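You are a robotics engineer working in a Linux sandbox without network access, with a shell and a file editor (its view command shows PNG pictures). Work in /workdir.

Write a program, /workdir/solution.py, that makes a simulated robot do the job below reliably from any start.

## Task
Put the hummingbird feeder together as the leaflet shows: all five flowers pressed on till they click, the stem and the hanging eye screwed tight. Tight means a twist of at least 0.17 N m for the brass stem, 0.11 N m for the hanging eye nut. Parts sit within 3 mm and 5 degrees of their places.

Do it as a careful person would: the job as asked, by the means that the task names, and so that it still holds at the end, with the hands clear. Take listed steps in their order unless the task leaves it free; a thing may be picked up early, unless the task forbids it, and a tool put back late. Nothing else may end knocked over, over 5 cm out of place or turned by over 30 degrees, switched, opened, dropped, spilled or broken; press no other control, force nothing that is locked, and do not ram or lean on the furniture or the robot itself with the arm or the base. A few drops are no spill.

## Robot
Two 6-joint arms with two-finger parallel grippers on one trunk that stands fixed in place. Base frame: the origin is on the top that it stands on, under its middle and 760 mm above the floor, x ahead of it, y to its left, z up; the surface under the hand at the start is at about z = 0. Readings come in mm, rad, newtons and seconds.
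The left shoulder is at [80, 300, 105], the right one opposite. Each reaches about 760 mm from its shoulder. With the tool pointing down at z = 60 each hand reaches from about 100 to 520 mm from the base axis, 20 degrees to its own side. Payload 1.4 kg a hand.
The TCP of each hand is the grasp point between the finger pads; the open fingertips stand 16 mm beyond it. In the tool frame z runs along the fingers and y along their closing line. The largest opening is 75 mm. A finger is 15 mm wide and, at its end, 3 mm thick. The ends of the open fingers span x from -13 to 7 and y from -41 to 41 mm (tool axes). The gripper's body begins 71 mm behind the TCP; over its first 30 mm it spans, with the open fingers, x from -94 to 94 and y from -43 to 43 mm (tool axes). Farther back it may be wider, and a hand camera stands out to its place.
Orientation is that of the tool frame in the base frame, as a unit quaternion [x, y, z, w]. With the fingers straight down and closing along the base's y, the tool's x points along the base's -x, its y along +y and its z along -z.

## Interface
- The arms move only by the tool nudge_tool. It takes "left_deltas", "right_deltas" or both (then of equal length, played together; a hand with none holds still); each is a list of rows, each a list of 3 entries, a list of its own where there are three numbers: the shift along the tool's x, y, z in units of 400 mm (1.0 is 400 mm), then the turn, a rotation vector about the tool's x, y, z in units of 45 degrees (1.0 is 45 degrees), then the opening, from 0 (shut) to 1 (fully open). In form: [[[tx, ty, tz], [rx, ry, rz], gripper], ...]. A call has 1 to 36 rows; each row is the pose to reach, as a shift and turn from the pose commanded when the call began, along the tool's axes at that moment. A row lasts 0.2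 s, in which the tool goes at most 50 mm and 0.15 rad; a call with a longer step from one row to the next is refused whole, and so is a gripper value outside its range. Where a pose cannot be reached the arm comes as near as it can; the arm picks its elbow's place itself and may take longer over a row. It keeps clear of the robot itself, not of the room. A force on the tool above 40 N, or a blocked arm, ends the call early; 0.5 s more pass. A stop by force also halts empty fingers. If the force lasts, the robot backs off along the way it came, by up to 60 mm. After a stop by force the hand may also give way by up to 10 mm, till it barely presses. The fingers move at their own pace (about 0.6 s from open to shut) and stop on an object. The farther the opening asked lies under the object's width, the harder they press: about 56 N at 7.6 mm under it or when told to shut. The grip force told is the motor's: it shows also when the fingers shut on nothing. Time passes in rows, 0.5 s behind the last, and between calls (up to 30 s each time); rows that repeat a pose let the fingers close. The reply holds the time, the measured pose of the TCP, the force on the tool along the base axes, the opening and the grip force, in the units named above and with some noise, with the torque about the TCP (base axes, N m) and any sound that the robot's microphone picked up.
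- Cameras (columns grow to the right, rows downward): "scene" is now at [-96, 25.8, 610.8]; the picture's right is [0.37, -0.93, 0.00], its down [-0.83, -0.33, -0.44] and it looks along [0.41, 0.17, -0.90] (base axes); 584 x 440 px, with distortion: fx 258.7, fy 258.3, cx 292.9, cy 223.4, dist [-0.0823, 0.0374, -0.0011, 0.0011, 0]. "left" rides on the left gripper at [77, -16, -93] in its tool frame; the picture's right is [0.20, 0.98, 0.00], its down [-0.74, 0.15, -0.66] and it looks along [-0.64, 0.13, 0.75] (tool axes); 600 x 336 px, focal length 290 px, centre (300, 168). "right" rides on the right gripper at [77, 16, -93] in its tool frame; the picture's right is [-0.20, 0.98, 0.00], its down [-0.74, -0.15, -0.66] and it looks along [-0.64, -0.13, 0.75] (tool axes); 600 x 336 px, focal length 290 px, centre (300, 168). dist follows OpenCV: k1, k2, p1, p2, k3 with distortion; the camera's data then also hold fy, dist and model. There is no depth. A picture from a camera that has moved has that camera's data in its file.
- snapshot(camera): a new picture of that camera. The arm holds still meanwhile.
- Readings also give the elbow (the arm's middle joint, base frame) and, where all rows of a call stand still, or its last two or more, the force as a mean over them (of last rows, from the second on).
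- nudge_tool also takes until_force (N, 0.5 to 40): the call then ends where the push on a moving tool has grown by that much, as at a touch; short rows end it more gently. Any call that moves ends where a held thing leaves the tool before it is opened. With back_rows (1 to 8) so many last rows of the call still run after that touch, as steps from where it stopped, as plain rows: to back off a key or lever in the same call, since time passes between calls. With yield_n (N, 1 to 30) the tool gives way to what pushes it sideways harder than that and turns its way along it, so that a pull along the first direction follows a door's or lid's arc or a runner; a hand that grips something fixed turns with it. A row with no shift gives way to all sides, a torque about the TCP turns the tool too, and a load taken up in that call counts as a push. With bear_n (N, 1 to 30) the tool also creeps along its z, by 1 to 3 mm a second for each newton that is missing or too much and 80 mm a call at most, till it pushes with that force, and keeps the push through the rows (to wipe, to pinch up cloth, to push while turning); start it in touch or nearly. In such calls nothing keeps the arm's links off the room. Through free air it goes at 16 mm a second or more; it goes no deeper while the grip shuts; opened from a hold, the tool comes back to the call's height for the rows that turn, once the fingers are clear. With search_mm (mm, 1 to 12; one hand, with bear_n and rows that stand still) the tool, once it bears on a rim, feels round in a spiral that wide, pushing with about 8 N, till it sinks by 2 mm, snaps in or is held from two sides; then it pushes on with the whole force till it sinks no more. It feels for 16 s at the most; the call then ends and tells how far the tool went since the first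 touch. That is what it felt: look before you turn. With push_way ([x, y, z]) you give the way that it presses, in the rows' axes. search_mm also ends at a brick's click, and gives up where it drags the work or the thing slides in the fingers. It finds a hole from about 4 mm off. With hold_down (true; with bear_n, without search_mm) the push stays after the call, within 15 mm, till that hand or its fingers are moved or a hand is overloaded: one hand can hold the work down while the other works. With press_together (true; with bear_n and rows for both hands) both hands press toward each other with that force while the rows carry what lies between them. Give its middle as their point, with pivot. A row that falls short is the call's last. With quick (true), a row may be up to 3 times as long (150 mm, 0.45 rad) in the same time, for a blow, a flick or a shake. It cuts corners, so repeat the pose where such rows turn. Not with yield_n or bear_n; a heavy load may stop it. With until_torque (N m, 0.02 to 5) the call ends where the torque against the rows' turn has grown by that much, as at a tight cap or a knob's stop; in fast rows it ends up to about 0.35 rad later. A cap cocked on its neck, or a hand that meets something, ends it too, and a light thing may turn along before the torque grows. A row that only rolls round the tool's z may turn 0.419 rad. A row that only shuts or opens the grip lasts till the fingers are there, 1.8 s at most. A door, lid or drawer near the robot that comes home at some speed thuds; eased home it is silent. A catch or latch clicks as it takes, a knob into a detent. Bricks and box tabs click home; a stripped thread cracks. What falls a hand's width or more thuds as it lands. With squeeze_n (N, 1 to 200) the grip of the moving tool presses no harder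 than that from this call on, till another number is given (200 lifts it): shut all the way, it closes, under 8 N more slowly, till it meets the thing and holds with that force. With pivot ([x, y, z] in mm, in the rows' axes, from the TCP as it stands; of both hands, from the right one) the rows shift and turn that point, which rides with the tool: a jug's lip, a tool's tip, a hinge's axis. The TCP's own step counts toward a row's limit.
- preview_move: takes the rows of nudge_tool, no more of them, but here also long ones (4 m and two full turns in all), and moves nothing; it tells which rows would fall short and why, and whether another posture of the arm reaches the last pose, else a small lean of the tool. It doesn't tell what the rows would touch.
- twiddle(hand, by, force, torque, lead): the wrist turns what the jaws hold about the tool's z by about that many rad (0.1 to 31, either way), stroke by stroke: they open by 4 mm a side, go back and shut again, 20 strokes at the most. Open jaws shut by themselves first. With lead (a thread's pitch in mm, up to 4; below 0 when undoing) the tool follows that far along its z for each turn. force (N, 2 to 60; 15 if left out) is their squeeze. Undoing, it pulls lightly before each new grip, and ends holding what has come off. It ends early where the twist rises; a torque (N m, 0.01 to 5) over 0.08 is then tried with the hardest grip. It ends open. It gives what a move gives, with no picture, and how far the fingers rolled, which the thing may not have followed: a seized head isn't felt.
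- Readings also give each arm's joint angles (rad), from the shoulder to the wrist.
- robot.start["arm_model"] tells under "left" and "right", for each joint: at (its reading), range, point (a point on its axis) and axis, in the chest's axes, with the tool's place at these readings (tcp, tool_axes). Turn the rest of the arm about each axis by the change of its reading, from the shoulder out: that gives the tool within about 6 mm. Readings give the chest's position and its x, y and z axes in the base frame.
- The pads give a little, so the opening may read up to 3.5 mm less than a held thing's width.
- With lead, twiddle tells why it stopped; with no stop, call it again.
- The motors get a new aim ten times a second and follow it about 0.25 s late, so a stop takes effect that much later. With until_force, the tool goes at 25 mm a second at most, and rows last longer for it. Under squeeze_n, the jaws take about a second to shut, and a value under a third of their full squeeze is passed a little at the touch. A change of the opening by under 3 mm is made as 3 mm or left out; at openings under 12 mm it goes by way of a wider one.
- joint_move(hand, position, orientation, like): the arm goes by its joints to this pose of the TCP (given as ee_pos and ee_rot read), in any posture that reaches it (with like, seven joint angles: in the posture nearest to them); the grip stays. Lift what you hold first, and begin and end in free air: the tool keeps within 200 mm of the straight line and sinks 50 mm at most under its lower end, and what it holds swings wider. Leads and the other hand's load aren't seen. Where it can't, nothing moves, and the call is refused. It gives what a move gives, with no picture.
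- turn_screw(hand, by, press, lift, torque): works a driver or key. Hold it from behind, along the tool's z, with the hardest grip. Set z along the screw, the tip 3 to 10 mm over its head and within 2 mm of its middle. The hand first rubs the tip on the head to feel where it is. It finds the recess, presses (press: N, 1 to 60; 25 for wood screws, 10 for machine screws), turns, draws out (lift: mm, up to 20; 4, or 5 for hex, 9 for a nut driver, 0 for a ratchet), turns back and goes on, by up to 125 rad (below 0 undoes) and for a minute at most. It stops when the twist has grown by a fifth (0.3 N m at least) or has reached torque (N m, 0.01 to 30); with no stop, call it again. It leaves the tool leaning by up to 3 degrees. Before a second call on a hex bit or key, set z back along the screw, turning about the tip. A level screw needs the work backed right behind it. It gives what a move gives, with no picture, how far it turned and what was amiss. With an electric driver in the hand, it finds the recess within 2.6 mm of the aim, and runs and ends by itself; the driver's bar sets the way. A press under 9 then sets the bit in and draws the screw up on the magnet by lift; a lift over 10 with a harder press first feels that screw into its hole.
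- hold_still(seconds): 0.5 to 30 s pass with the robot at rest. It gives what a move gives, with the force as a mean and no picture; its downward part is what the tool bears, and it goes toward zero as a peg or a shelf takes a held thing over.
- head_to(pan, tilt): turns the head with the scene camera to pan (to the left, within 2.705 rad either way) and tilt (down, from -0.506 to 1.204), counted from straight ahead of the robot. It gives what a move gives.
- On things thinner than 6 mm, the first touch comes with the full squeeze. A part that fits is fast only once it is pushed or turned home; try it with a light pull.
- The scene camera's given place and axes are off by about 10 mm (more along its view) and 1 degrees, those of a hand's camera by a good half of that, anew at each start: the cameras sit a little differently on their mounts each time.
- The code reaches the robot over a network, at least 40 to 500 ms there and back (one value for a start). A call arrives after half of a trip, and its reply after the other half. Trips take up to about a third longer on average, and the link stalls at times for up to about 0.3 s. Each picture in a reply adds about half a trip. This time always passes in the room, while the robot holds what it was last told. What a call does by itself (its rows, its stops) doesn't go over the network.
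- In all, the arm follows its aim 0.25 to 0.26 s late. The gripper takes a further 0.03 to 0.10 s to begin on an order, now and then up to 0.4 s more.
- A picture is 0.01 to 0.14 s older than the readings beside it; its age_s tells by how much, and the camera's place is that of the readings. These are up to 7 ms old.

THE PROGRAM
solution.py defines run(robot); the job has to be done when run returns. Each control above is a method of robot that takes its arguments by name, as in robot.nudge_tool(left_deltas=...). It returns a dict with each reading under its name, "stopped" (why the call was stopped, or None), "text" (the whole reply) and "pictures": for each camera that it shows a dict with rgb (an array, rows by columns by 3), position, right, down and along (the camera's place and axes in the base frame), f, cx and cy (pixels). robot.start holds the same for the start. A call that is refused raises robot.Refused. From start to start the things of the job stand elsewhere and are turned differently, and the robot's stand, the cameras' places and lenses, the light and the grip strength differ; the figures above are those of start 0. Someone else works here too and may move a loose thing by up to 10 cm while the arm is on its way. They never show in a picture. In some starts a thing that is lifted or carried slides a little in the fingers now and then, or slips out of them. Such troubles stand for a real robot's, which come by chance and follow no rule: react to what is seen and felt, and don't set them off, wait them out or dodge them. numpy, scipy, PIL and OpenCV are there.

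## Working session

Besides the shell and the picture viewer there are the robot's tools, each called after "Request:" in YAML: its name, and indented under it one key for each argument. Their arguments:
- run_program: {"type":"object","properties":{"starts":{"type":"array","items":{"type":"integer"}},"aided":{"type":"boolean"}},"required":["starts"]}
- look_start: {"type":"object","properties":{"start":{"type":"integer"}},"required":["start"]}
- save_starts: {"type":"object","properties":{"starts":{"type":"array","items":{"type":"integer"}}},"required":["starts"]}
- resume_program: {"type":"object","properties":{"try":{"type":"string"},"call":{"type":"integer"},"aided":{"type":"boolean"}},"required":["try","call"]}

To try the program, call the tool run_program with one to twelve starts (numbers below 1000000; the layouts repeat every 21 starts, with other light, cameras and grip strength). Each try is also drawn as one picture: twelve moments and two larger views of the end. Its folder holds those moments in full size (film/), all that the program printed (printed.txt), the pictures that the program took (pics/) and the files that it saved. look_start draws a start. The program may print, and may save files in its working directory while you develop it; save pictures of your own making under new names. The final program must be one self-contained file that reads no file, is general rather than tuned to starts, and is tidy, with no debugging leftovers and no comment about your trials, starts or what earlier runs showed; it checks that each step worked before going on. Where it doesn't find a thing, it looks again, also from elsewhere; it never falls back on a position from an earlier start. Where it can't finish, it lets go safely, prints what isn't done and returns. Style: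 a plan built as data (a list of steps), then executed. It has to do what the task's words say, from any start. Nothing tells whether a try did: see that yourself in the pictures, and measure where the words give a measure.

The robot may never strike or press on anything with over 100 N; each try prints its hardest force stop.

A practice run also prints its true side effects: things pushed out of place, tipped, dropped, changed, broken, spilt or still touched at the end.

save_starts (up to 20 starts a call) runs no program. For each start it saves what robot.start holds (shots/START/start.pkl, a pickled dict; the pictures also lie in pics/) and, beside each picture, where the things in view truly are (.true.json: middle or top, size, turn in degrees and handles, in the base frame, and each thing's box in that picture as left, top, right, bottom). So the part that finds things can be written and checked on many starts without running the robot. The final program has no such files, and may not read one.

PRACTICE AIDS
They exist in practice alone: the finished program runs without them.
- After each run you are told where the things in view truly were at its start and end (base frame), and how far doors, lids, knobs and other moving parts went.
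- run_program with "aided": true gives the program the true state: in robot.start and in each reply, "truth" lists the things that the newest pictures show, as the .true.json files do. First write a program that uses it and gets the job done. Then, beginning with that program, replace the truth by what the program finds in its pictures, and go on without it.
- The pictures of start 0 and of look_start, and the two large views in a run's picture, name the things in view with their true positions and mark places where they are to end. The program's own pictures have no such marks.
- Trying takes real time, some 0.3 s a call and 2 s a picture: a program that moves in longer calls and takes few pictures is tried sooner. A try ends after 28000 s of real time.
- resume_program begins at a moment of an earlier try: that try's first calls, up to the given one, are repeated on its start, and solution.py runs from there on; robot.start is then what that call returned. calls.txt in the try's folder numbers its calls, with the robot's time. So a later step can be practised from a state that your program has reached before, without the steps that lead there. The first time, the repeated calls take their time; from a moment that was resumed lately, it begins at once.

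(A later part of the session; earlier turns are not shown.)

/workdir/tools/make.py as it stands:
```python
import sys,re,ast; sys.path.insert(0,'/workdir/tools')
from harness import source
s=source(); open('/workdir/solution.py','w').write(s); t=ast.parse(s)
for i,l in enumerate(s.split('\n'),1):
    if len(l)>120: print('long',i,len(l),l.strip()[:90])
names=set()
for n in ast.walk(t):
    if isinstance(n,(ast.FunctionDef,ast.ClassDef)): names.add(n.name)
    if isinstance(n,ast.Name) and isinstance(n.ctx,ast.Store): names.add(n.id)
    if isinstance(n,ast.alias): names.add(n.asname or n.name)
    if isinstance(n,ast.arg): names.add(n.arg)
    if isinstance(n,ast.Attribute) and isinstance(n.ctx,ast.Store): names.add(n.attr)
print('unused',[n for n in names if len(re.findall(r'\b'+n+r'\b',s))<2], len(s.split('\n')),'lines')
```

```bash
cd /workdir; python3 tools/make.py; cp solution.py old/solution_056.py; python3 -m py_compile solution.py && echo ok; ls runs | sed 's/.*start//' | sort -n | uniq | tr '\n' ' '
```

```text
unused ['run'] 1879 lines
ok
0 1 2 4 7 9 10 12 14 15 16 17 19 21 22 23 24 25 26 27 29 30 32 33 34 35 36 37 38 39 40 41 42 43 44 45 47 48 51 52 53 55 56 57 58 61 62 63 65 72 74 82 84 86 95 103 116 
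```

Request:
run_program:
  starts: [48,95,137,93,107,79,124,105,50,66,89,76]
  aided: false

```text
start 48: the program ran to its end; ended at 972 s after 407 calls; force stops 0; side effects: none; picture: runs/056_start48/film.png
truly, at the start (base frame, mm): feeder basin middle [331.0, -137.0, 35.0], turned -45.0 degrees; feeder cover middle [317.0, 421.0, 15.0], turned 95.0 degrees; ant moat cup middle [400.0, 237.0, 18.0], turned -90.0 degrees; yellow flower port middle [268.0, 262.0, 13.0], turned 0.0 degrees; yellow flower port middle [268.0, 201.0, 13.0], turned 0.0 degrees; yellow flower port middle [269.0, 126.0, 13.0], turned 163.0 degrees; yellow flower port middle [328.0, 262.0, 13.0], turned 0.0 degrees; yellow flower port middle [344.0, 211.0, 13.0], turned 78.0 degrees; brass stem middle [400.0, 142.0, 53.0], turned 0.0 degrees; hanging eye nut middle [330.0, 140.0, 24.0], turned 0.0 degrees; cup of rice middle [340.0, -330.0, 26.0], turned 0.0 degrees; tray of feeder parts middle [340.0, 202.0, 8.0], turned -90.0 degrees; cream jug middle [500.0, -420.0, 73.0], turned -160.0 degrees; hummingbird feeder leaflet middle [583.0, 208.0, 133.0], turned -87.0 degrees; walnut middle [334.0, -480.0, 23.0], turned 90.0 degrees; nut bowl middle [310.0, -480.0, 21.0], turned 0.0 degrees
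truly, at the end (base frame, mm): feeder basin middle [187.0, -17.0, 35.0], turned -56.0 degrees; feeder cover middle [186.0, -16.0, 43.0], turned -23.0 degrees; ant moat cup middle [187.0, -17.0, 132.0], turned -152.0 degrees; yellow flower port middle [237.0, -21.0, 49.0], turned -67.0 degrees; yellow flower port middle [198.0, -66.0, 49.0], turned -78.0 degrees; yellow flower port middle [206.0, 31.0, 49.0], turned 110.0 degrees; yellow flower port middle [148.0, 17.0, 49.0], turned -80.0 degrees; yellow flower port middle [143.0, -43.0, 49.0], turned 38.0 degrees; brass stem middle [187.0, -17.0, 107.0], turned -11.0 degrees; hanging eye nut middle [187.0, -17.0, 166.0], turned -66.0 degrees; tray of feeder parts middle [340.0, 202.0, 8.0], turned -90.0 degrees; hummingbird feeder leaflet middle [583.0, 208.0, 133.0], turned -87.0 degrees; glass water bottle middle [385.0, 615.0, 153.0], turned 20.0 degrees; wire bail middle [385.0, 615.0, 299.0], turned to 0.0 degrees (shut 0.0, open 115.0); bottle stopper middle [385.0, 615.0, 305.0], turned 20.0 degrees; glass globe vase middle [555.0, 575.0, 122.0], turned 0.0 degrees
truly, parts that move: wire bail turns from 0 (shut) to 115 (open) degrees: 0 at the start, 0 to 0 on the way, 0 at the end
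The feeder is put together.

start 95: the program ran to its end; ended at 1510 s after 542 calls; force stops 0; side effects: none; picture: runs/056_start95/film.png
truly, at the start (base frame, mm): feeder basin middle [185.0, -134.0, 35.0], turned 66.0 degrees; feeder cover middle [218.0, 435.0, 15.0], turned -94.0 degrees; ant moat cup middle [300.0, 237.0, 18.0], turned -90.0 degrees; yellow flower port middle [168.0, 262.0, 13.0], turned 0.0 degrees; yellow flower port middle [168.0, 201.0, 13.0], turned 0.0 degrees; yellow flower port middle [220.0, 269.0, 13.0], turned 57.0 degrees; yellow flower port middle [228.0, 201.0, 13.0], turned 0.0 degrees; brass stem middle [294.0, 163.0, 15.0], turned 64.0 degrees; hanging eye nut middle [230.0, 140.0, 24.0], turned 0.0 degrees; hummingbird feeder leaflet middle [512.0, 219.0, 133.0], turned -90.0 degrees; cream jug middle [400.0, -420.0, 73.0], turned -160.0 degrees; cup of rice middle [240.0, -330.0, 26.0], turned 0.0 degrees; tray of feeder parts middle [240.0, 202.0, 8.0], turned -90.0 degrees; juice glass middle [492.0, -120.0, 54.0], turned -90.0 degrees; citrus press middle [493.0, -120.0, 111.0], turned -90.0 degrees; beach stone middle [496.0, 525.0, 156.0], turned 72.0 degrees
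truly, at the end (base frame, mm): feeder basin middle [195.0, -42.0, 35.0], turned 63.0 degrees; feeder cover middle [196.0, -42.0, 43.0], turned 125.0 degrees; ant moat cup middle [195.0, -41.0, 132.0], turned -158.0 degrees; yellow flower port middle [154.0, -72.0, 49.0], turned -105.0 degrees; yellow flower port middle [155.0, -12.0, 49.0], turned -78.0 degrees; yellow flower port middle [212.0, 6.0, 49.0], turned -67.0 degrees; yellow flower port middle [247.0, -43.0, 49.0], turned 54.0 degrees; yellow flower port middle [211.0, -91.0, 49.0], turned -11.0 degrees; brass stem middle [195.0, -42.0, 107.0], turned -32.0 degrees; hanging eye nut middle [195.0, -42.0, 166.0], turned -98.0 degrees; tray of feeder parts middle [246.0, 200.0, 8.0], turned -90.0 degrees; hummingbird feeder leaflet middle [512.0, 219.0, 133.0], turned -90.0 degrees; beach stone middle [496.0, 525.0, 156.0], turned 72.0 degrees; beach stone middle [530.0, 512.0, 138.0], turned 72.0 degrees; glass water bottle middle [285.0, 615.0, 153.0], turned 20.0 degrees; glass globe vase middle [455.0, 575.0, 122.0], turned 0.0 degrees
truly, parts that move: wire bail turns from 0 (shut) to 115 (open) degrees: 0 at the start, 0 to 0 on the way, 0 at the end; citrus press lever turns from -6 (shut) to 100 (open) degrees: 100 at the start, 100 to 100 on the way, 100 at the end
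Trouble: stopped in row 6 (left hand): the held thing left the tool; the commanded pose is now the measured one
The feeder is put together.

start 137: the program ran to its end; ended at 1469 s after 545 calls; force stops 0; side effects: none; picture: runs/056_start137/film.png
truly, at the start (base frame, mm): feeder basin middle [185.0, -134.0, 35.0], turned 66.0 degrees; feeder cover middle [218.0, 435.0, 15.0], turned -94.0 degrees; ant moat cup middle [300.0, 237.0, 18.0], turned -90.0 degrees; yellow flower port middle [168.0, 262.0, 13.0], turned 0.0 degrees; yellow flower port middle [168.0, 201.0, 13.0], turned 0.0 degrees; yellow flower port middle [167.0, 112.0, 13.0], turned -65.0 degrees; yellow flower port middle [220.0, 269.0, 13.0], turned 57.0 degrees; yellow flower port middle [228.0, 201.0, 13.0], turned 0.0 degrees; brass stem middle [294.0, 163.0, 15.0], turned 64.0 degrees; hanging eye nut middle [230.0, 140.0, 24.0], turned 0.0 degrees; hummingbird feeder leaflet middle [512.0, 219.0, 133.0], turned -90.0 degrees; cream jug middle [400.0, -420.0, 73.0], turned -160.0 degrees; cup of rice middle [240.0, -330.0, 26.0], turned 0.0 degrees; tray of feeder parts middle [240.0, 202.0, 8.0], turned -90.0 degrees; juice glass middle [492.0, -120.0, 54.0], turned -90.0 degrees; citrus press middle [493.0, -120.0, 111.0], turned -90.0 degrees
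truly, at the end (base frame, mm): feeder cover middle [197.0, -41.0, 43.0], turned 127.0 degrees; ant moat cup middle [196.0, -40.0, 132.0], turned -159.0 degrees; yellow flower port middle [212.0, 8.0, 49.0], turned -92.0 degrees; yellow flower port middle [248.0, -40.0, 49.0], turned -65.0 degrees; yellow flower port middle [155.0, -12.0, 49.0], turned -78.0 degrees; yellow flower port middle [156.0, -72.0, 49.0], turned 43.0 degrees; yellow flower port middle [213.0, -89.0, 49.0], turned -10.0 degrees; brass stem middle [196.0, -40.0, 107.0], turned -170.0 degrees; hanging eye nut middle [196.0, -41.0, 166.0], turned -82.0 degrees; tray of feeder parts middle [241.0, 200.0, 8.0], turned -90.0 degrees; hummingbird feeder leaflet middle [512.0, 219.0, 133.0], turned -90.0 degrees; glass water bottle middle [285.0, 615.0, 153.0], turned 20.0 degrees; glass globe vase middle [455.0, 575.0, 122.0], turned 0.0 degrees; wire bail middle [285.0, 615.0, 299.0], turned to 0.0 degrees (shut 0.0, open 115.0); bottle stopper middle [285.0, 615.0, 305.0], turned 20.0 degrees
truly, parts that move: wire bail turns from 0 (shut) to 115 (open) degrees: 0 at the start, 0 to 0 on the way, 0 at the end; citrus press lever turns from -6 (shut) to 100 (open) degrees: 100 at the start, 100 to 100 on the way, 100 at the end
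Trouble: the arm fell short
Trouble: the arm fell short
Trouble: the arm fell short
Trouble: the arm fell short
The feeder is put together.

start 93: the program ran to its end; ended at 1237 s after 467 calls; force stops 0; side effects: none; picture: runs/056_start93/film.png
truly, at the start (base frame, mm): feeder basin middle [263.0, -142.0, 35.0], turned 5.0 degrees; feeder cover middle [284.0, 421.0, 15.0], turned -89.0 degrees; ant moat cup middle [350.0, 237.0, 18.0], turned -90.0 degrees; yellow flower port middle [218.0, 262.0, 13.0], turned 0.0 degrees; yellow flower port middle [218.0, 201.0, 13.0], turned 0.0 degrees; yellow flower port middle [218.0, 140.0, 13.0], turned 0.0 degrees; yellow flower port middle [278.0, 262.0, 13.0], turned 0.0 degrees; yellow flower port middle [278.0, 201.0, 13.0], turned 0.0 degrees; brass stem middle [337.0, 170.0, 15.0], turned -20.0 degrees; hanging eye nut middle [280.0, 140.0, 24.0], turned 0.0 degrees; cream jug middle [450.0, -420.0, 73.0], turned -160.0 degrees; cup of rice middle [290.0, -330.0, 26.0], turned 0.0 degrees; hummingbird feeder leaflet middle [552.0, 211.0, 133.0], turned -82.0 degrees; tray of feeder parts middle [290.0, 202.0, 8.0], turned -90.0 degrees; juice glass middle [542.0, -120.0, 54.0], turned -90.0 degrees; nut bowl middle [260.0, -480.0, 21.0], turned 0.0 degrees
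truly, at the end (base frame, mm): feeder cover middle [182.0, -20.0, 43.0], turned -162.0 degrees; ant moat cup middle [180.0, -20.0, 132.0], turned -149.0 degrees; yellow flower port middle [197.0, 29.0, 49.0], turned -7.0 degrees; yellow flower port middle [233.0, -19.0, 49.0], turned -4.0 degrees; yellow flower port middle [198.0, -68.0, 49.0], turned -10.0 degrees; yellow flower port middle [140.0, -50.0, 49.0], turned -79.0 degrees; yellow flower port middle [140.0, 10.0, 49.0], turned -18.0 degrees; brass stem middle [181.0, -20.0, 107.0], turned 91.0 degrees; hanging eye nut middle [181.0, -21.0, 166.0], turned -88.0 degrees; tray of feeder parts middle [290.0, 203.0, 8.0], turned -90.0 degrees; hummingbird feeder leaflet middle [552.0, 211.0, 133.0], turned -82.0 degrees; glass water bottle middle [335.0, 615.0, 153.0], turned 20.0 degrees; wire bail middle [335.0, 615.0, 299.0], turned to 0.0 degrees (shut 0.0, open 115.0); bottle stopper middle [335.0, 615.0, 305.0], turned 20.0 degrees; glass globe vase middle [505.0, 575.0, 122.0], turned 0.0 degrees
truly, parts that move: wire bail turns from 0 (shut) to 115 (open) degrees: 0 at the start, 0 to 0 on the way, 0 at the end
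Trouble: the basin is not where it was
The feeder is put together.

start 107: the program ran to its end; ended at 1375 s after 498 calls; force stops 0; side effects: none; picture: runs/056_start107/film.png
truly, at the start (base frame, mm): feeder basin middle [336.0, -116.0, 35.0], turned 100.0 degrees; feeder cover middle [293.0, 447.0, 15.0], turned 165.0 degrees; ant moat cup middle [394.0, 275.0, 18.0], turned -64.0 degrees; yellow flower port middle [268.0, 262.0, 13.0], turned 0.0 degrees; yellow flower port middle [268.0, 201.0, 13.0], turned 0.0 degrees; yellow flower port middle [268.0, 140.0, 13.0], turned 0.0 degrees; yellow flower port middle [322.0, 275.0, 13.0], turned 50.0 degrees; yellow flower port middle [328.0, 201.0, 13.0], turned 0.0 degrees; brass stem middle [395.0, 172.0, 15.0], turned -120.0 degrees; hanging eye nut middle [401.0, 115.0, 16.0], turned -96.0 degrees; cup of rice middle [340.0, -330.0, 26.0], turned 0.0 degrees; tray of feeder parts middle [340.0, 202.0, 8.0], turned -90.0 degrees; cream jug middle [500.0, -420.0, 73.0], turned -160.0 degrees; hummingbird feeder leaflet middle [594.0, 208.0, 133.0], turned -88.0 degrees; walnut middle [334.0, -480.0, 23.0], turned 90.0 degrees; nut bowl middle [310.0, -480.0, 21.0], turned 0.0 degrees
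truly, at the end (base frame, mm): feeder basin middle [188.0, -20.0, 35.0], turned 88.0 degrees; feeder cover middle [188.0, -19.0, 43.0], turned 54.0 degrees; ant moat cup middle [189.0, -20.0, 132.0], turned -56.0 degrees; yellow flower port middle [147.0, -49.0, 49.0], turned -80.0 degrees; yellow flower port middle [204.0, -68.0, 49.0], turned -72.0 degrees; yellow flower port middle [204.0, 29.0, 49.0], turned -68.0 degrees; yellow flower port middle [147.0, 11.0, 49.0], turned 40.0 degrees; yellow flower port middle [239.0, -19.0, 49.0], turned -65.0 degrees; brass stem middle [188.0, -20.0, 107.0], turned -127.0 degrees; hanging eye nut middle [188.0, -19.0, 166.0], turned 89.0 degrees; tray of feeder parts middle [344.0, 200.0, 8.0], turned -88.0 degrees; hummingbird feeder leaflet middle [594.0, 208.0, 133.0], turned -88.0 degrees; glass water bottle middle [385.0, 615.0, 153.0], turned 20.0 degrees; wire bail middle [385.0, 615.0, 299.0], turned to 0.0 degrees (shut 0.0, open 115.0); bottle stopper middle [385.0, 615.0, 305.0], turned 20.0 degrees; glass globe vase middle [555.0, 575.0, 122.0], turned 0.0 degrees
truly, parts that move: wire bail turns from 0 (shut) to 115 (open) degrees: 0 at the start, 0 to 0 on the way, 0 at the end; measure button slides from 0 (shut) to 3 (open) mm: -0 at the start, -0 to -0 on the way, -0 at the end
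Trouble: the fingers did not get the flower
The feeder is put together.

start 79: the program crashed; ended at 252 s after 97 calls; force stops 0; side effects: none; picture: runs/056_start79/film.png
truly, at the start (base frame, mm): feeder basin middle [325.0, -132.0, 35.0], turned -9.0 degrees; feeder cover middle [316.0, 425.0, 15.0], turned -79.0 degrees; ant moat cup middle [401.0, 215.0, 18.0], turned -92.0 degrees; yellow flower port middle [269.0, 245.0, 13.0], turned -2.0 degrees; yellow flower port middle [267.0, 184.0, 13.0], turned -2.0 degrees; yellow flower port middle [265.0, 123.0, 13.0], turned -2.0 degrees; yellow flower port middle [329.0, 243.0, 13.0], turned -2.0 degrees; yellow flower port middle [327.0, 182.0, 13.0], turned -2.0 degrees; brass stem middle [370.0, 166.0, 15.0], turned 104.0 degrees; hanging eye nut middle [328.0, 121.0, 24.0], turned -2.0 degrees; cup of rice middle [340.0, -330.0, 26.0], turned 0.0 degrees; tray of feeder parts middle [339.0, 182.0, 8.0], turned -92.0 degrees; cream jug middle [500.0, -420.0, 73.0], turned -160.0 degrees; hummingbird feeder leaflet middle [589.0, 213.0, 133.0], turned -85.0 degrees; walnut middle [298.0, -459.0, 23.0], turned -150.0 degrees; walnut middle [334.0, -480.0, 23.0], turned 90.0 degrees
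truly, at the end (base frame, mm): feeder basin middle [176.0, -19.0, 35.0], turned -14.0 degrees; feeder cover middle [374.0, 476.0, 15.0], turned -79.0 degrees; ant moat cup middle [401.0, 215.0, 18.0], turned -92.0 degrees; yellow flower port middle [269.0, 245.0, 13.0], turned -2.0 degrees; yellow flower port middle [267.0, 184.0, 13.0], turned -2.0 degrees; yellow flower port middle [265.0, 123.0, 13.0], turned -2.0 degrees; yellow flower port middle [329.0, 243.0, 13.0], turned -2.0 degrees; yellow flower port middle [327.0, 182.0, 13.0], turned -2.0 degrees; brass stem middle [370.0, 166.0, 15.0], turned 104.0 degrees; hanging eye nut middle [328.0, 121.0, 24.0], turned -2.0 degrees; tray of feeder parts middle [339.0, 182.0, 8.0], turned -92.0 degrees; cup of rice middle [340.0, -330.0, 26.0], turned 0.0 degrees; juice glass middle [592.0, -120.0, 54.0], turned -90.0 degrees
truly, parts that move: wire bail turns from 0 (shut) to 115 (open) degrees: 0 at the start, 0 to 0 on the way, 0 at the end
Trouble: the cover is not where it was
Traceback (most recent call last):
  File "solution.py", line 1873, in run
    execute(job)
    ~~~~~~~^^^^^
  File "solution.py", line 1862, in execute
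    job.do(job.steps_left()[0])
    ~~~~~~^^^^^^^^^^^^^^^^^^^^^
  File "solution.py", line 1772, in do
    thing = step.bring(self, step)
  File "solution.py", line 1667, in set_on
    self.fetch(step.kind, self.tilts_for(point))
    ~~~~~~~~~~^^^^^^^^^^^^^^^^^^^^^^^^^^^^^^^^^^
  File "solution.py", line 1579, in fetch
    self.stand_up(things[-1], at_once=attempt > 0 or self.setbacks % 3 < 2)
    ~~~~~~~~~~~~~^^^^^^^^^^^^^^^^^^^^^^^^^^^^^^^^^^^^^^^^^^^^^^^^^^^^^^^^^^
  File "solution.py", line 1557, in stand_up
    tool, lean = at_once and self.upending(thing) or (next(self.grasps(thing, ANY_TILT), None), None)
                             ~~~~~~~~~~~~~^^^^^^^
  File "solution.py", line 1535, in upending
    for lean, tool in product(ON_ITS_SIDE if thing.upturned else UPRIGHT_ENOUGH[thing.kind], grasps):
                                                                 ~~~~~~~~~~~~~~^^^^^^^^^^^^
KeyError: 'cover'

start 124: the program ran to its end; ended at 1048 s after 453 calls; force stops 0; side effects: none; picture: runs/056_start124/film.png
truly, at the start (base frame, mm): feeder basin middle [293.0, -99.0, 35.0], turned 161.0 degrees; feeder cover middle [269.0, 411.0, 15.0], turned -94.0 degrees; ant moat cup middle [350.0, 237.0, 18.0], turned -90.0 degrees; brass stem middle [350.0, 142.0, 53.0], turned 0.0 degrees; cream jug middle [450.0, -420.0, 73.0], turned -160.0 degrees; cup of rice middle [290.0, -330.0, 26.0], turned 0.0 degrees; hummingbird feeder leaflet middle [556.0, 207.0, 133.0], turned -86.0 degrees; tray of feeder parts middle [290.0, 202.0, 8.0], turned -90.0 degrees; juice glass middle [542.0, -120.0, 54.0], turned -90.0 degrees; nut bowl middle [260.0, -480.0, 21.0], turned 0.0 degrees; citrus press middle [543.0, -120.0, 111.0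], turned -90.0 degrees; glass globe vase middle [505.0, 575.0, 122.0], turned 0.0 degrees; glass water bottle middle [335.0, 615.0, 153.0], turned 20.0 degrees; butter churn middle [631.0, -578.0, 127.0], turned -90.0 degrees; nutcracker lever middle [465.0, -650.0, 200.0], turned to 100.0 degrees (shut -7.0, open 100.0); nutcracker middle [335.0, -650.0, 39.0], turned -90.0 degrees
truly, at the end (base frame, mm): feeder cover middle [193.0, -18.0, 43.0], turned -164.0 degrees; ant moat cup middle [193.0, -18.0, 132.0], turned -155.0 degrees; yellow flower port middle [207.0, -67.0, 49.0], turned -14.0 degrees; yellow flower port middle [153.0, 14.0, 49.0], turned -20.0 degrees; yellow flower port middle [244.0, -20.0, 49.0], turned -8.0 degrees; yellow flower port middle [151.0, -46.0, 49.0], turned -81.0 degrees; yellow flower port middle [211.0, 30.0, 49.0], turned -70.0 degrees; brass stem middle [193.0, -18.0, 107.0], turned -12.0 degrees; hanging eye nut middle [193.0, -18.0, 166.0], turned 110.0 degrees; tray of feeder parts middle [290.0, 202.0, 8.0], turned -90.0 degrees; hummingbird feeder leaflet middle [556.0, 207.0, 133.0], turned -86.0 degrees; glass water bottle middle [335.0, 615.0, 153.0], turned 20.0 degrees; glass globe vase middle [505.0, 575.0, 122.0], turned 0.0 degrees
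truly, parts that move: nutcracker lever turns from -7 (shut) to 100 (open) degrees: 100 at the start, 100 to 100 on the way, 100 at the end; citrus press lever turns from -6 (shut) to 100 (open) degrees: 100 at the start, 100 to 100 on the way, 100 at the end; measure button slides from 0 (shut) to 3 (open) mm: -0 at the start, -0 to -0 on the way, -0 at the end
Trouble: the basin is not where it was
The feeder is put together.

start 105: the program ran to its end; ended at 1082 s after 439 calls; force stops 0; side effects: none; picture: runs/056_start105/film.png
truly, at the start (base frame, mm): feeder basin middle [217.0, -129.0, 35.0], turned 30.0 degrees; feeder cover middle [175.0, 430.0, 15.0], turned -91.0 degrees; ant moat cup middle [300.0, 237.0, 18.0], turned -90.0 degrees; yellow flower port middle [168.0, 262.0, 13.0], turned 0.0 degrees; yellow flower port middle [168.0, 201.0, 13.0], turned 0.0 degrees; yellow flower port middle [180.0, 139.0, 13.0], turned -40.0 degrees; yellow flower port middle [228.0, 262.0, 13.0], turned 0.0 degrees; yellow flower port middle [228.0, 201.0, 13.0], turned 0.0 degrees; brass stem middle [300.0, 142.0, 53.0], turned 0.0 degrees; hanging eye nut middle [230.0, 140.0, 24.0], turned 0.0 degrees; cream jug middle [400.0, -420.0, 73.0], turned -160.0 degrees; hummingbird feeder leaflet middle [535.0, 214.0, 133.0], turned -89.0 degrees; cup of rice middle [240.0, -330.0, 26.0], turned 0.0 degrees; tray of feeder parts middle [240.0, 202.0, 8.0], turned -90.0 degrees; juice glass middle [492.0, -120.0, 54.0], turned -90.0 degrees; citrus press middle [493.0, -120.0, 111.0], turned -90.0 degrees
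truly, at the end (base frame, mm): feeder basin middle [212.0, -10.0, 35.0], turned 28.0 degrees; feeder cover middle [213.0, -10.0, 43.0], turned 124.0 degrees; ant moat cup middle [213.0, -10.0, 132.0], turned -146.0 degrees; yellow flower port middle [173.0, 21.0, 49.0], turned -103.0 degrees; yellow flower port middle [228.0, -59.0, 49.0], turned -71.0 degrees; yellow flower port middle [230.0, 38.0, 49.0], turned -67.0 degrees; yellow flower port middle [171.0, -39.0, 49.0], turned -19.0 degrees; yellow flower port middle [264.0, -12.0, 49.0], turned -5.0 degrees; brass stem middle [212.0, -10.0, 107.0], turned -1.0 degrees; hanging eye nut middle [213.0, -10.0, 166.0], turned -41.0 degrees; tray of feeder parts middle [240.0, 203.0, 8.0], turned -90.0 degrees; hummingbird feeder leaflet middle [535.0, 214.0, 133.0], turned -89.0 degrees; glass water bottle middle [285.0, 615.0, 153.0], turned 20.0 degrees; glass globe vase middle [455.0, 575.0, 122.0], turned 0.0 degrees; wire bail middle [285.0, 615.0, 299.0], turned to 0.0 degrees (shut 0.0, open 115.0); bottle stopper middle [285.0, 615.0, 305.0], turned 20.0 degrees
truly, parts that move: wire bail turns from 0 (shut) to 115 (open) degrees: 0 at the start, 0 to 0 on the way, 0 at the end; citrus press lever turns from -6 (shut) to 100 (open) degrees: 100 at the start, 100 to 100 on the way, 100 at the end; measure button slides from 0 (shut) to 3 (open) mm: -0 at the start, -0 to -0 on the way, -0 at the end
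The feeder is put together.

start 50: the program ran to its end; ended at 1154 s after 475 calls; force stops 0; side effects: none; picture: runs/056_start50/film.png
truly, at the start (base frame, mm): feeder basin middle [278.0, -118.0, 35.0], turned 110.0 degrees; feeder cover middle [319.0, 447.0, 15.0], turned -106.0 degrees; ant moat cup middle [405.0, 212.0, 18.0], turned -81.0 degrees; yellow flower port middle [273.0, 285.0, 13.0], turned 101.0 degrees; yellow flower port middle [268.0, 201.0, 13.0], turned 0.0 degrees; yellow flower port middle [268.0, 140.0, 13.0], turned 0.0 degrees; yellow flower port middle [327.0, 280.0, 13.0], turned -107.0 degrees; yellow flower port middle [328.0, 201.0, 13.0], turned 0.0 degrees; brass stem middle [400.0, 142.0, 53.0], turned 0.0 degrees; hanging eye nut middle [318.0, 129.0, 16.0], turned -80.0 degrees; cup of rice middle [340.0, -330.0, 26.0], turned 0.0 degrees; tray of feeder parts middle [340.0, 202.0, 8.0], turned -90.0 degrees; cream jug middle [500.0, -420.0, 73.0], turned -160.0 degrees; hummingbird feeder leaflet middle [571.0, 214.0, 133.0], turned -88.0 degrees; walnut middle [298.0, -459.0, 23.0], turned -150.0 degrees; walnut middle [334.0, -480.0, 23.0], turned 90.0 degrees
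truly, at the end (base frame, mm): feeder basin middle [186.0, -21.0, 35.0], turned 98.0 degrees; feeder cover middle [187.0, -21.0, 43.0], turned 125.0 degrees; ant moat cup middle [186.0, -22.0, 132.0], turned -147.0 degrees; yellow flower port middle [145.0, -50.0, 49.0], turned 102.0 degrees; yellow flower port middle [202.0, -69.0, 49.0], turned -73.0 degrees; yellow flower port middle [203.0, 28.0, 49.0], turned -8.0 degrees; yellow flower port middle [146.0, 10.0, 49.0], turned 102.0 degrees; yellow flower port middle [238.0, -21.0, 49.0], turned -65.0 degrees; brass stem middle [186.0, -21.0, 107.0], turned -10.0 degrees; hanging eye nut middle [187.0, -20.0, 166.0], turned 78.0 degrees; tray of feeder parts middle [340.0, 202.0, 8.0], turned -90.0 degrees; hummingbird feeder leaflet middle [571.0, 214.0, 133.0], turned -88.0 degrees; glass water bottle middle [385.0, 615.0, 153.0], turned 20.0 degrees; wire bail middle [385.0, 615.0, 299.0], turned to 0.0 degrees (shut 0.0, open 115.0); bottle stopper middle [385.0, 615.0, 305.0], turned 20.0 degrees; beach stone middle [596.0, 525.0, 156.0], turned 72.0 degrees
truly, parts that move: wire bail turns from 0 (shut) to 115 (open) degrees: 0 at the start, 0 to 0 on the way, 0 at the end; measure button slides from 0 (shut) to 3 (open) mm: -0 at the start, -0 to -0 on the way, -0 at the end
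Trouble: the nut is not where it was
The feeder is put together.

start 66: the program ran to its end; ended at 1043 s after 436 calls; force stops 0; side effects: none; picture: runs/056_start66/film.png
truly, at the start (base frame, mm): feeder basin middle [332.0, -73.0, 35.0], turned 172.0 degrees; feeder cover middle [325.0, 421.0, 15.0], turned -96.0 degrees; ant moat cup middle [392.0, 227.0, 18.0], turned 158.0 degrees; yellow flower port middle [275.0, 288.0, 13.0], turned -42.0 degrees; yellow flower port middle [268.0, 201.0, 13.0], turned 0.0 degrees; yellow flower port middle [268.0, 140.0, 13.0], turned 0.0 degrees; yellow flower port middle [328.0, 262.0, 13.0], turned 0.0 degrees; yellow flower port middle [328.0, 201.0, 13.0], turned 0.0 degrees; brass stem middle [400.0, 142.0, 53.0], turned 0.0 degrees; hanging eye nut middle [330.0, 140.0, 24.0], turned 0.0 degrees; cup of rice middle [340.0, -330.0, 26.0], turned 0.0 degrees; tray of feeder parts middle [340.0, 202.0, 8.0], turned -90.0 degrees; cream jug middle [500.0, -420.0, 73.0], turned -160.0 degrees; hummingbird feeder leaflet middle [567.0, 210.0, 133.0], turned -89.0 degrees; walnut middle [298.0, -459.0, 23.0], turned -150.0 degrees; walnut middle [334.0, -480.0, 23.0], turned 90.0 degrees
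truly, at the end (base frame, mm): feeder basin middle [187.0, -18.0, 35.0], turned 144.0 degrees; feeder cover middle [187.0, -19.0, 43.0], turned -161.0 degrees; ant moat cup middle [187.0, -18.0, 132.0], turned 87.0 degrees; yellow flower port middle [146.0, 11.0, 49.0], turned 157.0 degrees; yellow flower port middle [238.0, -18.0, 49.0], turned -67.0 degrees; yellow flower port middle [203.0, 30.0, 49.0], turned -12.0 degrees; yellow flower port middle [147.0, -49.0, 49.0], turned -84.0 degrees; yellow flower port middle [204.0, -67.0, 49.0], turned -72.0 degrees; brass stem middle [187.0, -18.0, 107.0], turned 46.0 degrees; hanging eye nut middle [187.0, -19.0, 166.0], turned -14.0 degrees; tray of feeder parts middle [340.0, 202.0, 8.0], turned -90.0 degrees; hummingbird feeder leaflet middle [567.0, 210.0, 133.0], turned -89.0 degrees; glass water bottle middle [385.0, 615.0, 153.0], turned 20.0 degrees; wire bail middle [385.0, 615.0, 299.0], turned to 0.0 degrees (shut 0.0, open 115.0); bottle stopper middle [385.0, 615.0, 305.0], turned 20.0 degrees; glass globe vase middle [555.0, 575.0, 122.0], turned 0.0 degrees
truly, parts that move: wire bail turns from 0 (shut) to 115 (open) degrees: 0 at the start, 0 to 0 on the way, 0 at the end
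The feeder is put together.

start 89: the program ran to its end; ended at 1150 s after 468 calls; force stops 0; side effects: none; picture: runs/056_start89/film.png
truly, at the start (base frame, mm): feeder basin middle [315.0, -95.0, 35.0], turned 164.0 degrees; feeder cover middle [324.0, 429.0, 15.0], turned -88.0 degrees; ant moat cup middle [400.0, 237.0, 18.0], turned -90.0 degrees; yellow flower port middle [268.0, 262.0, 13.0], turned 0.0 degrees; yellow flower port middle [268.0, 201.0, 13.0], turned 0.0 degrees; yellow flower port middle [268.0, 140.0, 13.0], turned 0.0 degrees; yellow flower port middle [328.0, 262.0, 13.0], turned 0.0 degrees; yellow flower port middle [328.0, 201.0, 13.0], turned 0.0 degrees; brass stem middle [400.0, 142.0, 53.0], turned 0.0 degrees; hanging eye nut middle [330.0, 140.0, 24.0], turned 0.0 degrees; cup of rice middle [340.0, -330.0, 26.0], turned 0.0 degrees; tray of feeder parts middle [340.0, 202.0, 8.0], turned -90.0 degrees; cream jug middle [500.0, -420.0, 73.0], turned -160.0 degrees; walnut middle [298.0, -459.0, 23.0], turned -150.0 degrees; walnut middle [334.0, -480.0, 23.0], turned 90.0 degrees; nut bowl middle [310.0, -480.0, 21.0], turned 0.0 degrees
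truly, at the end (base frame, mm): feeder cover middle [193.0, -13.0, 43.0], turned -163.0 degrees; ant moat cup middle [192.0, -13.0, 132.0], turned -151.0 degrees; yellow flower port middle [152.0, 17.0, 49.0], turned -79.0 degrees; yellow flower port middle [209.0, 35.0, 49.0], turned -68.0 degrees; yellow flower port middle [208.0, -62.0, 49.0], turned -12.0 degrees; yellow flower port middle [151.0, -42.0, 49.0], turned -81.0 degrees; yellow flower port middle [244.0, -14.0, 49.0], turned -67.0 degrees; brass stem middle [192.0, -14.0, 107.0], turned -12.0 degrees; hanging eye nut middle [192.0, -14.0, 166.0], turned -74.0 degrees; tray of feeder parts middle [340.0, 202.0, 8.0], turned -90.0 degrees; glass water bottle middle [385.0, 615.0, 153.0], turned 20.0 degrees; wire bail middle [385.0, 615.0, 299.0], turned to 0.0 degrees (shut 0.0, open 115.0); bottle stopper middle [385.0, 615.0, 305.0], turned 20.0 degrees; hummingbird feeder leaflet middle [613.0, 199.0, 133.0], turned -88.0 degrees; glass globe vase middle [555.0, 575.0, 122.0], turned 0.0 degrees
truly, parts that move: wire bail turns from 0 (shut) to 115 (open) degrees: 0 at the start, 0 to 0 on the way, 0 at the end; measure button slides from 0 (shut) to 3 (open) mm: -0 at the start, -0 to -0 on the way, -0 at the end
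Trouble: the cover is not where it was
The feeder is put together.

start 76: the program ran to its end; ended at 960 s after 410 calls; force stops 0; side effects: none; picture: runs/056_start76/film.png
truly, at the start (base frame, mm): feeder basin middle [302.0, -139.0, 35.0], turned -60.0 degrees; feeder cover middle [309.0, 410.0, 15.0], turned -3.0 degrees; ant moat cup middle [406.0, 212.0, 18.0], turned -63.0 degrees; yellow flower port middle [268.0, 262.0, 13.0], turned 0.0 degrees; yellow flower port middle [268.0, 201.0, 13.0], turned 0.0 degrees; yellow flower port middle [268.0, 140.0, 13.0], turned 0.0 degrees; yellow flower port middle [321.0, 249.0, 13.0], turned -135.0 degrees; yellow flower port middle [375.0, 277.0, 13.0], turned 175.0 degrees; brass stem middle [400.0, 142.0, 53.0], turned 0.0 degrees; hanging eye nut middle [330.0, 140.0, 24.0], turned 0.0 degrees; cup of rice middle [340.0, -330.0, 26.0], turned 0.0 degrees; tray of feeder parts middle [340.0, 202.0, 8.0], turned -90.0 degrees; cream jug middle [500.0, -420.0, 73.0], turned -160.0 degrees; walnut middle [298.0, -459.0, 23.0], turned -150.0 degrees; walnut middle [334.0, -480.0, 23.0], turned 90.0 degrees; hummingbird feeder leaflet middle [604.0, 199.0, 133.0], turned -92.0 degrees
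truly, at the end (base frame, mm): feeder basin middle [185.0, -16.0, 35.0], turned -70.0 degrees; feeder cover middle [185.0, -16.0, 43.0], turned -87.0 degrees; ant moat cup middle [185.0, -17.0, 132.0], turned -128.0 degrees; yellow flower port middle [203.0, -63.0, 49.0], turned -70.0 degrees; yellow flower port middle [236.0, -13.0, 49.0], turned -63.0 degrees; yellow flower port middle [142.0, 12.0, 49.0], turned -17.0 degrees; yellow flower port middle [198.0, 34.0, 49.0], turned 174.0 degrees; yellow flower port middle [145.0, -48.0, 49.0], turned 102.0 degrees; brass stem middle [185.0, -16.0, 107.0], turned -10.0 degrees; hanging eye nut middle [185.0, -17.0, 166.0], turned -94.0 degrees; tray of feeder parts middle [340.0, 201.0, 8.0], turned -90.0 degrees; glass water bottle middle [385.0, 615.0, 153.0], turned 20.0 degrees; hummingbird feeder leaflet middle [604.0, 199.0, 133.0], turned -92.0 degrees; wire bail middle [385.0, 615.0, 299.0], turned to 0.0 degrees (shut 0.0, open 115.0); bottle stopper middle [385.0, 615.0, 305.0], turned 20.0 degrees; glass globe vase middle [555.0, 575.0, 122.0], turned 0.0 degrees
truly, parts that move: wire bail turns from 0 (shut) to 115 (open) degrees: 0 at the start, 0 to 0 on the way, 0 at the end
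The feeder is put together.
```

```bash
cd /workdir; cat > /tmp/q.py <<'E'
import sys,json,glob,numpy as np
d=sys.argv[1]; L=[l.split() for l in open(d+'/calls.txt') if l[0].isdigit()]
s=''
for l in L[int(sys.argv[2]):int(sys.argv[3])]: s+={'n':'.','s':'s','p':'P'}[l[3][0]] if int(l[0])%20 else f' [{l[0]} {float(l[1]):.0f}s]'+{'n':'.','s':'s','p':'P'}[l[3][0]]
print(s)
E
python3 /tmp/q.py runs/056_start137 0 600; head -3 runs/056_start137/calls.txt; ls runs/056_start137/pics | wc -l
```

```text
....s.s..s.s.s.s.s. [20 70s]s..s.s.s.s.s.s.s.s.. [40 161s]s.s.s.s.s.s.s.s.s.s. [60 208s]s.s.s.....P......s.s [80 262s].......s..s......... [100 308s]...s.s.......s.s.... [120 355s].s........s.s....... [140 399s]s.s.....s..s..s..... [160 440s].s.s.......s.s....s. [180 489s].s..s.......s.s..... [200 539s]..s.s...s.......s.s. [220 580s].....s.s.....s...... [240 621s]s.s.....sP......s... [260 671s]..sP....P...P...P... [280 727s]PP......s.s.s.s.s..s [300 785s].s.s.s.s.s.s.s.s.s.s [320 836s].s.s.......s.s.....s [340 890s].................... [360 962s].................... [380 1035s]...............s.s.s [400 1087s].s.......s.s........ [420 1130s]s....s.s.s.s.s.s.s.s [440 1184s].......s.s..s....... [460 1236s].................... [480 1293s].................... [500 1350s].................... [520 1420s]...................s [540 1458s].s....
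1 3.5 s nudge_tool
2 4.8 s nudge_tool
3 6.4 s nudge_tool
222
```

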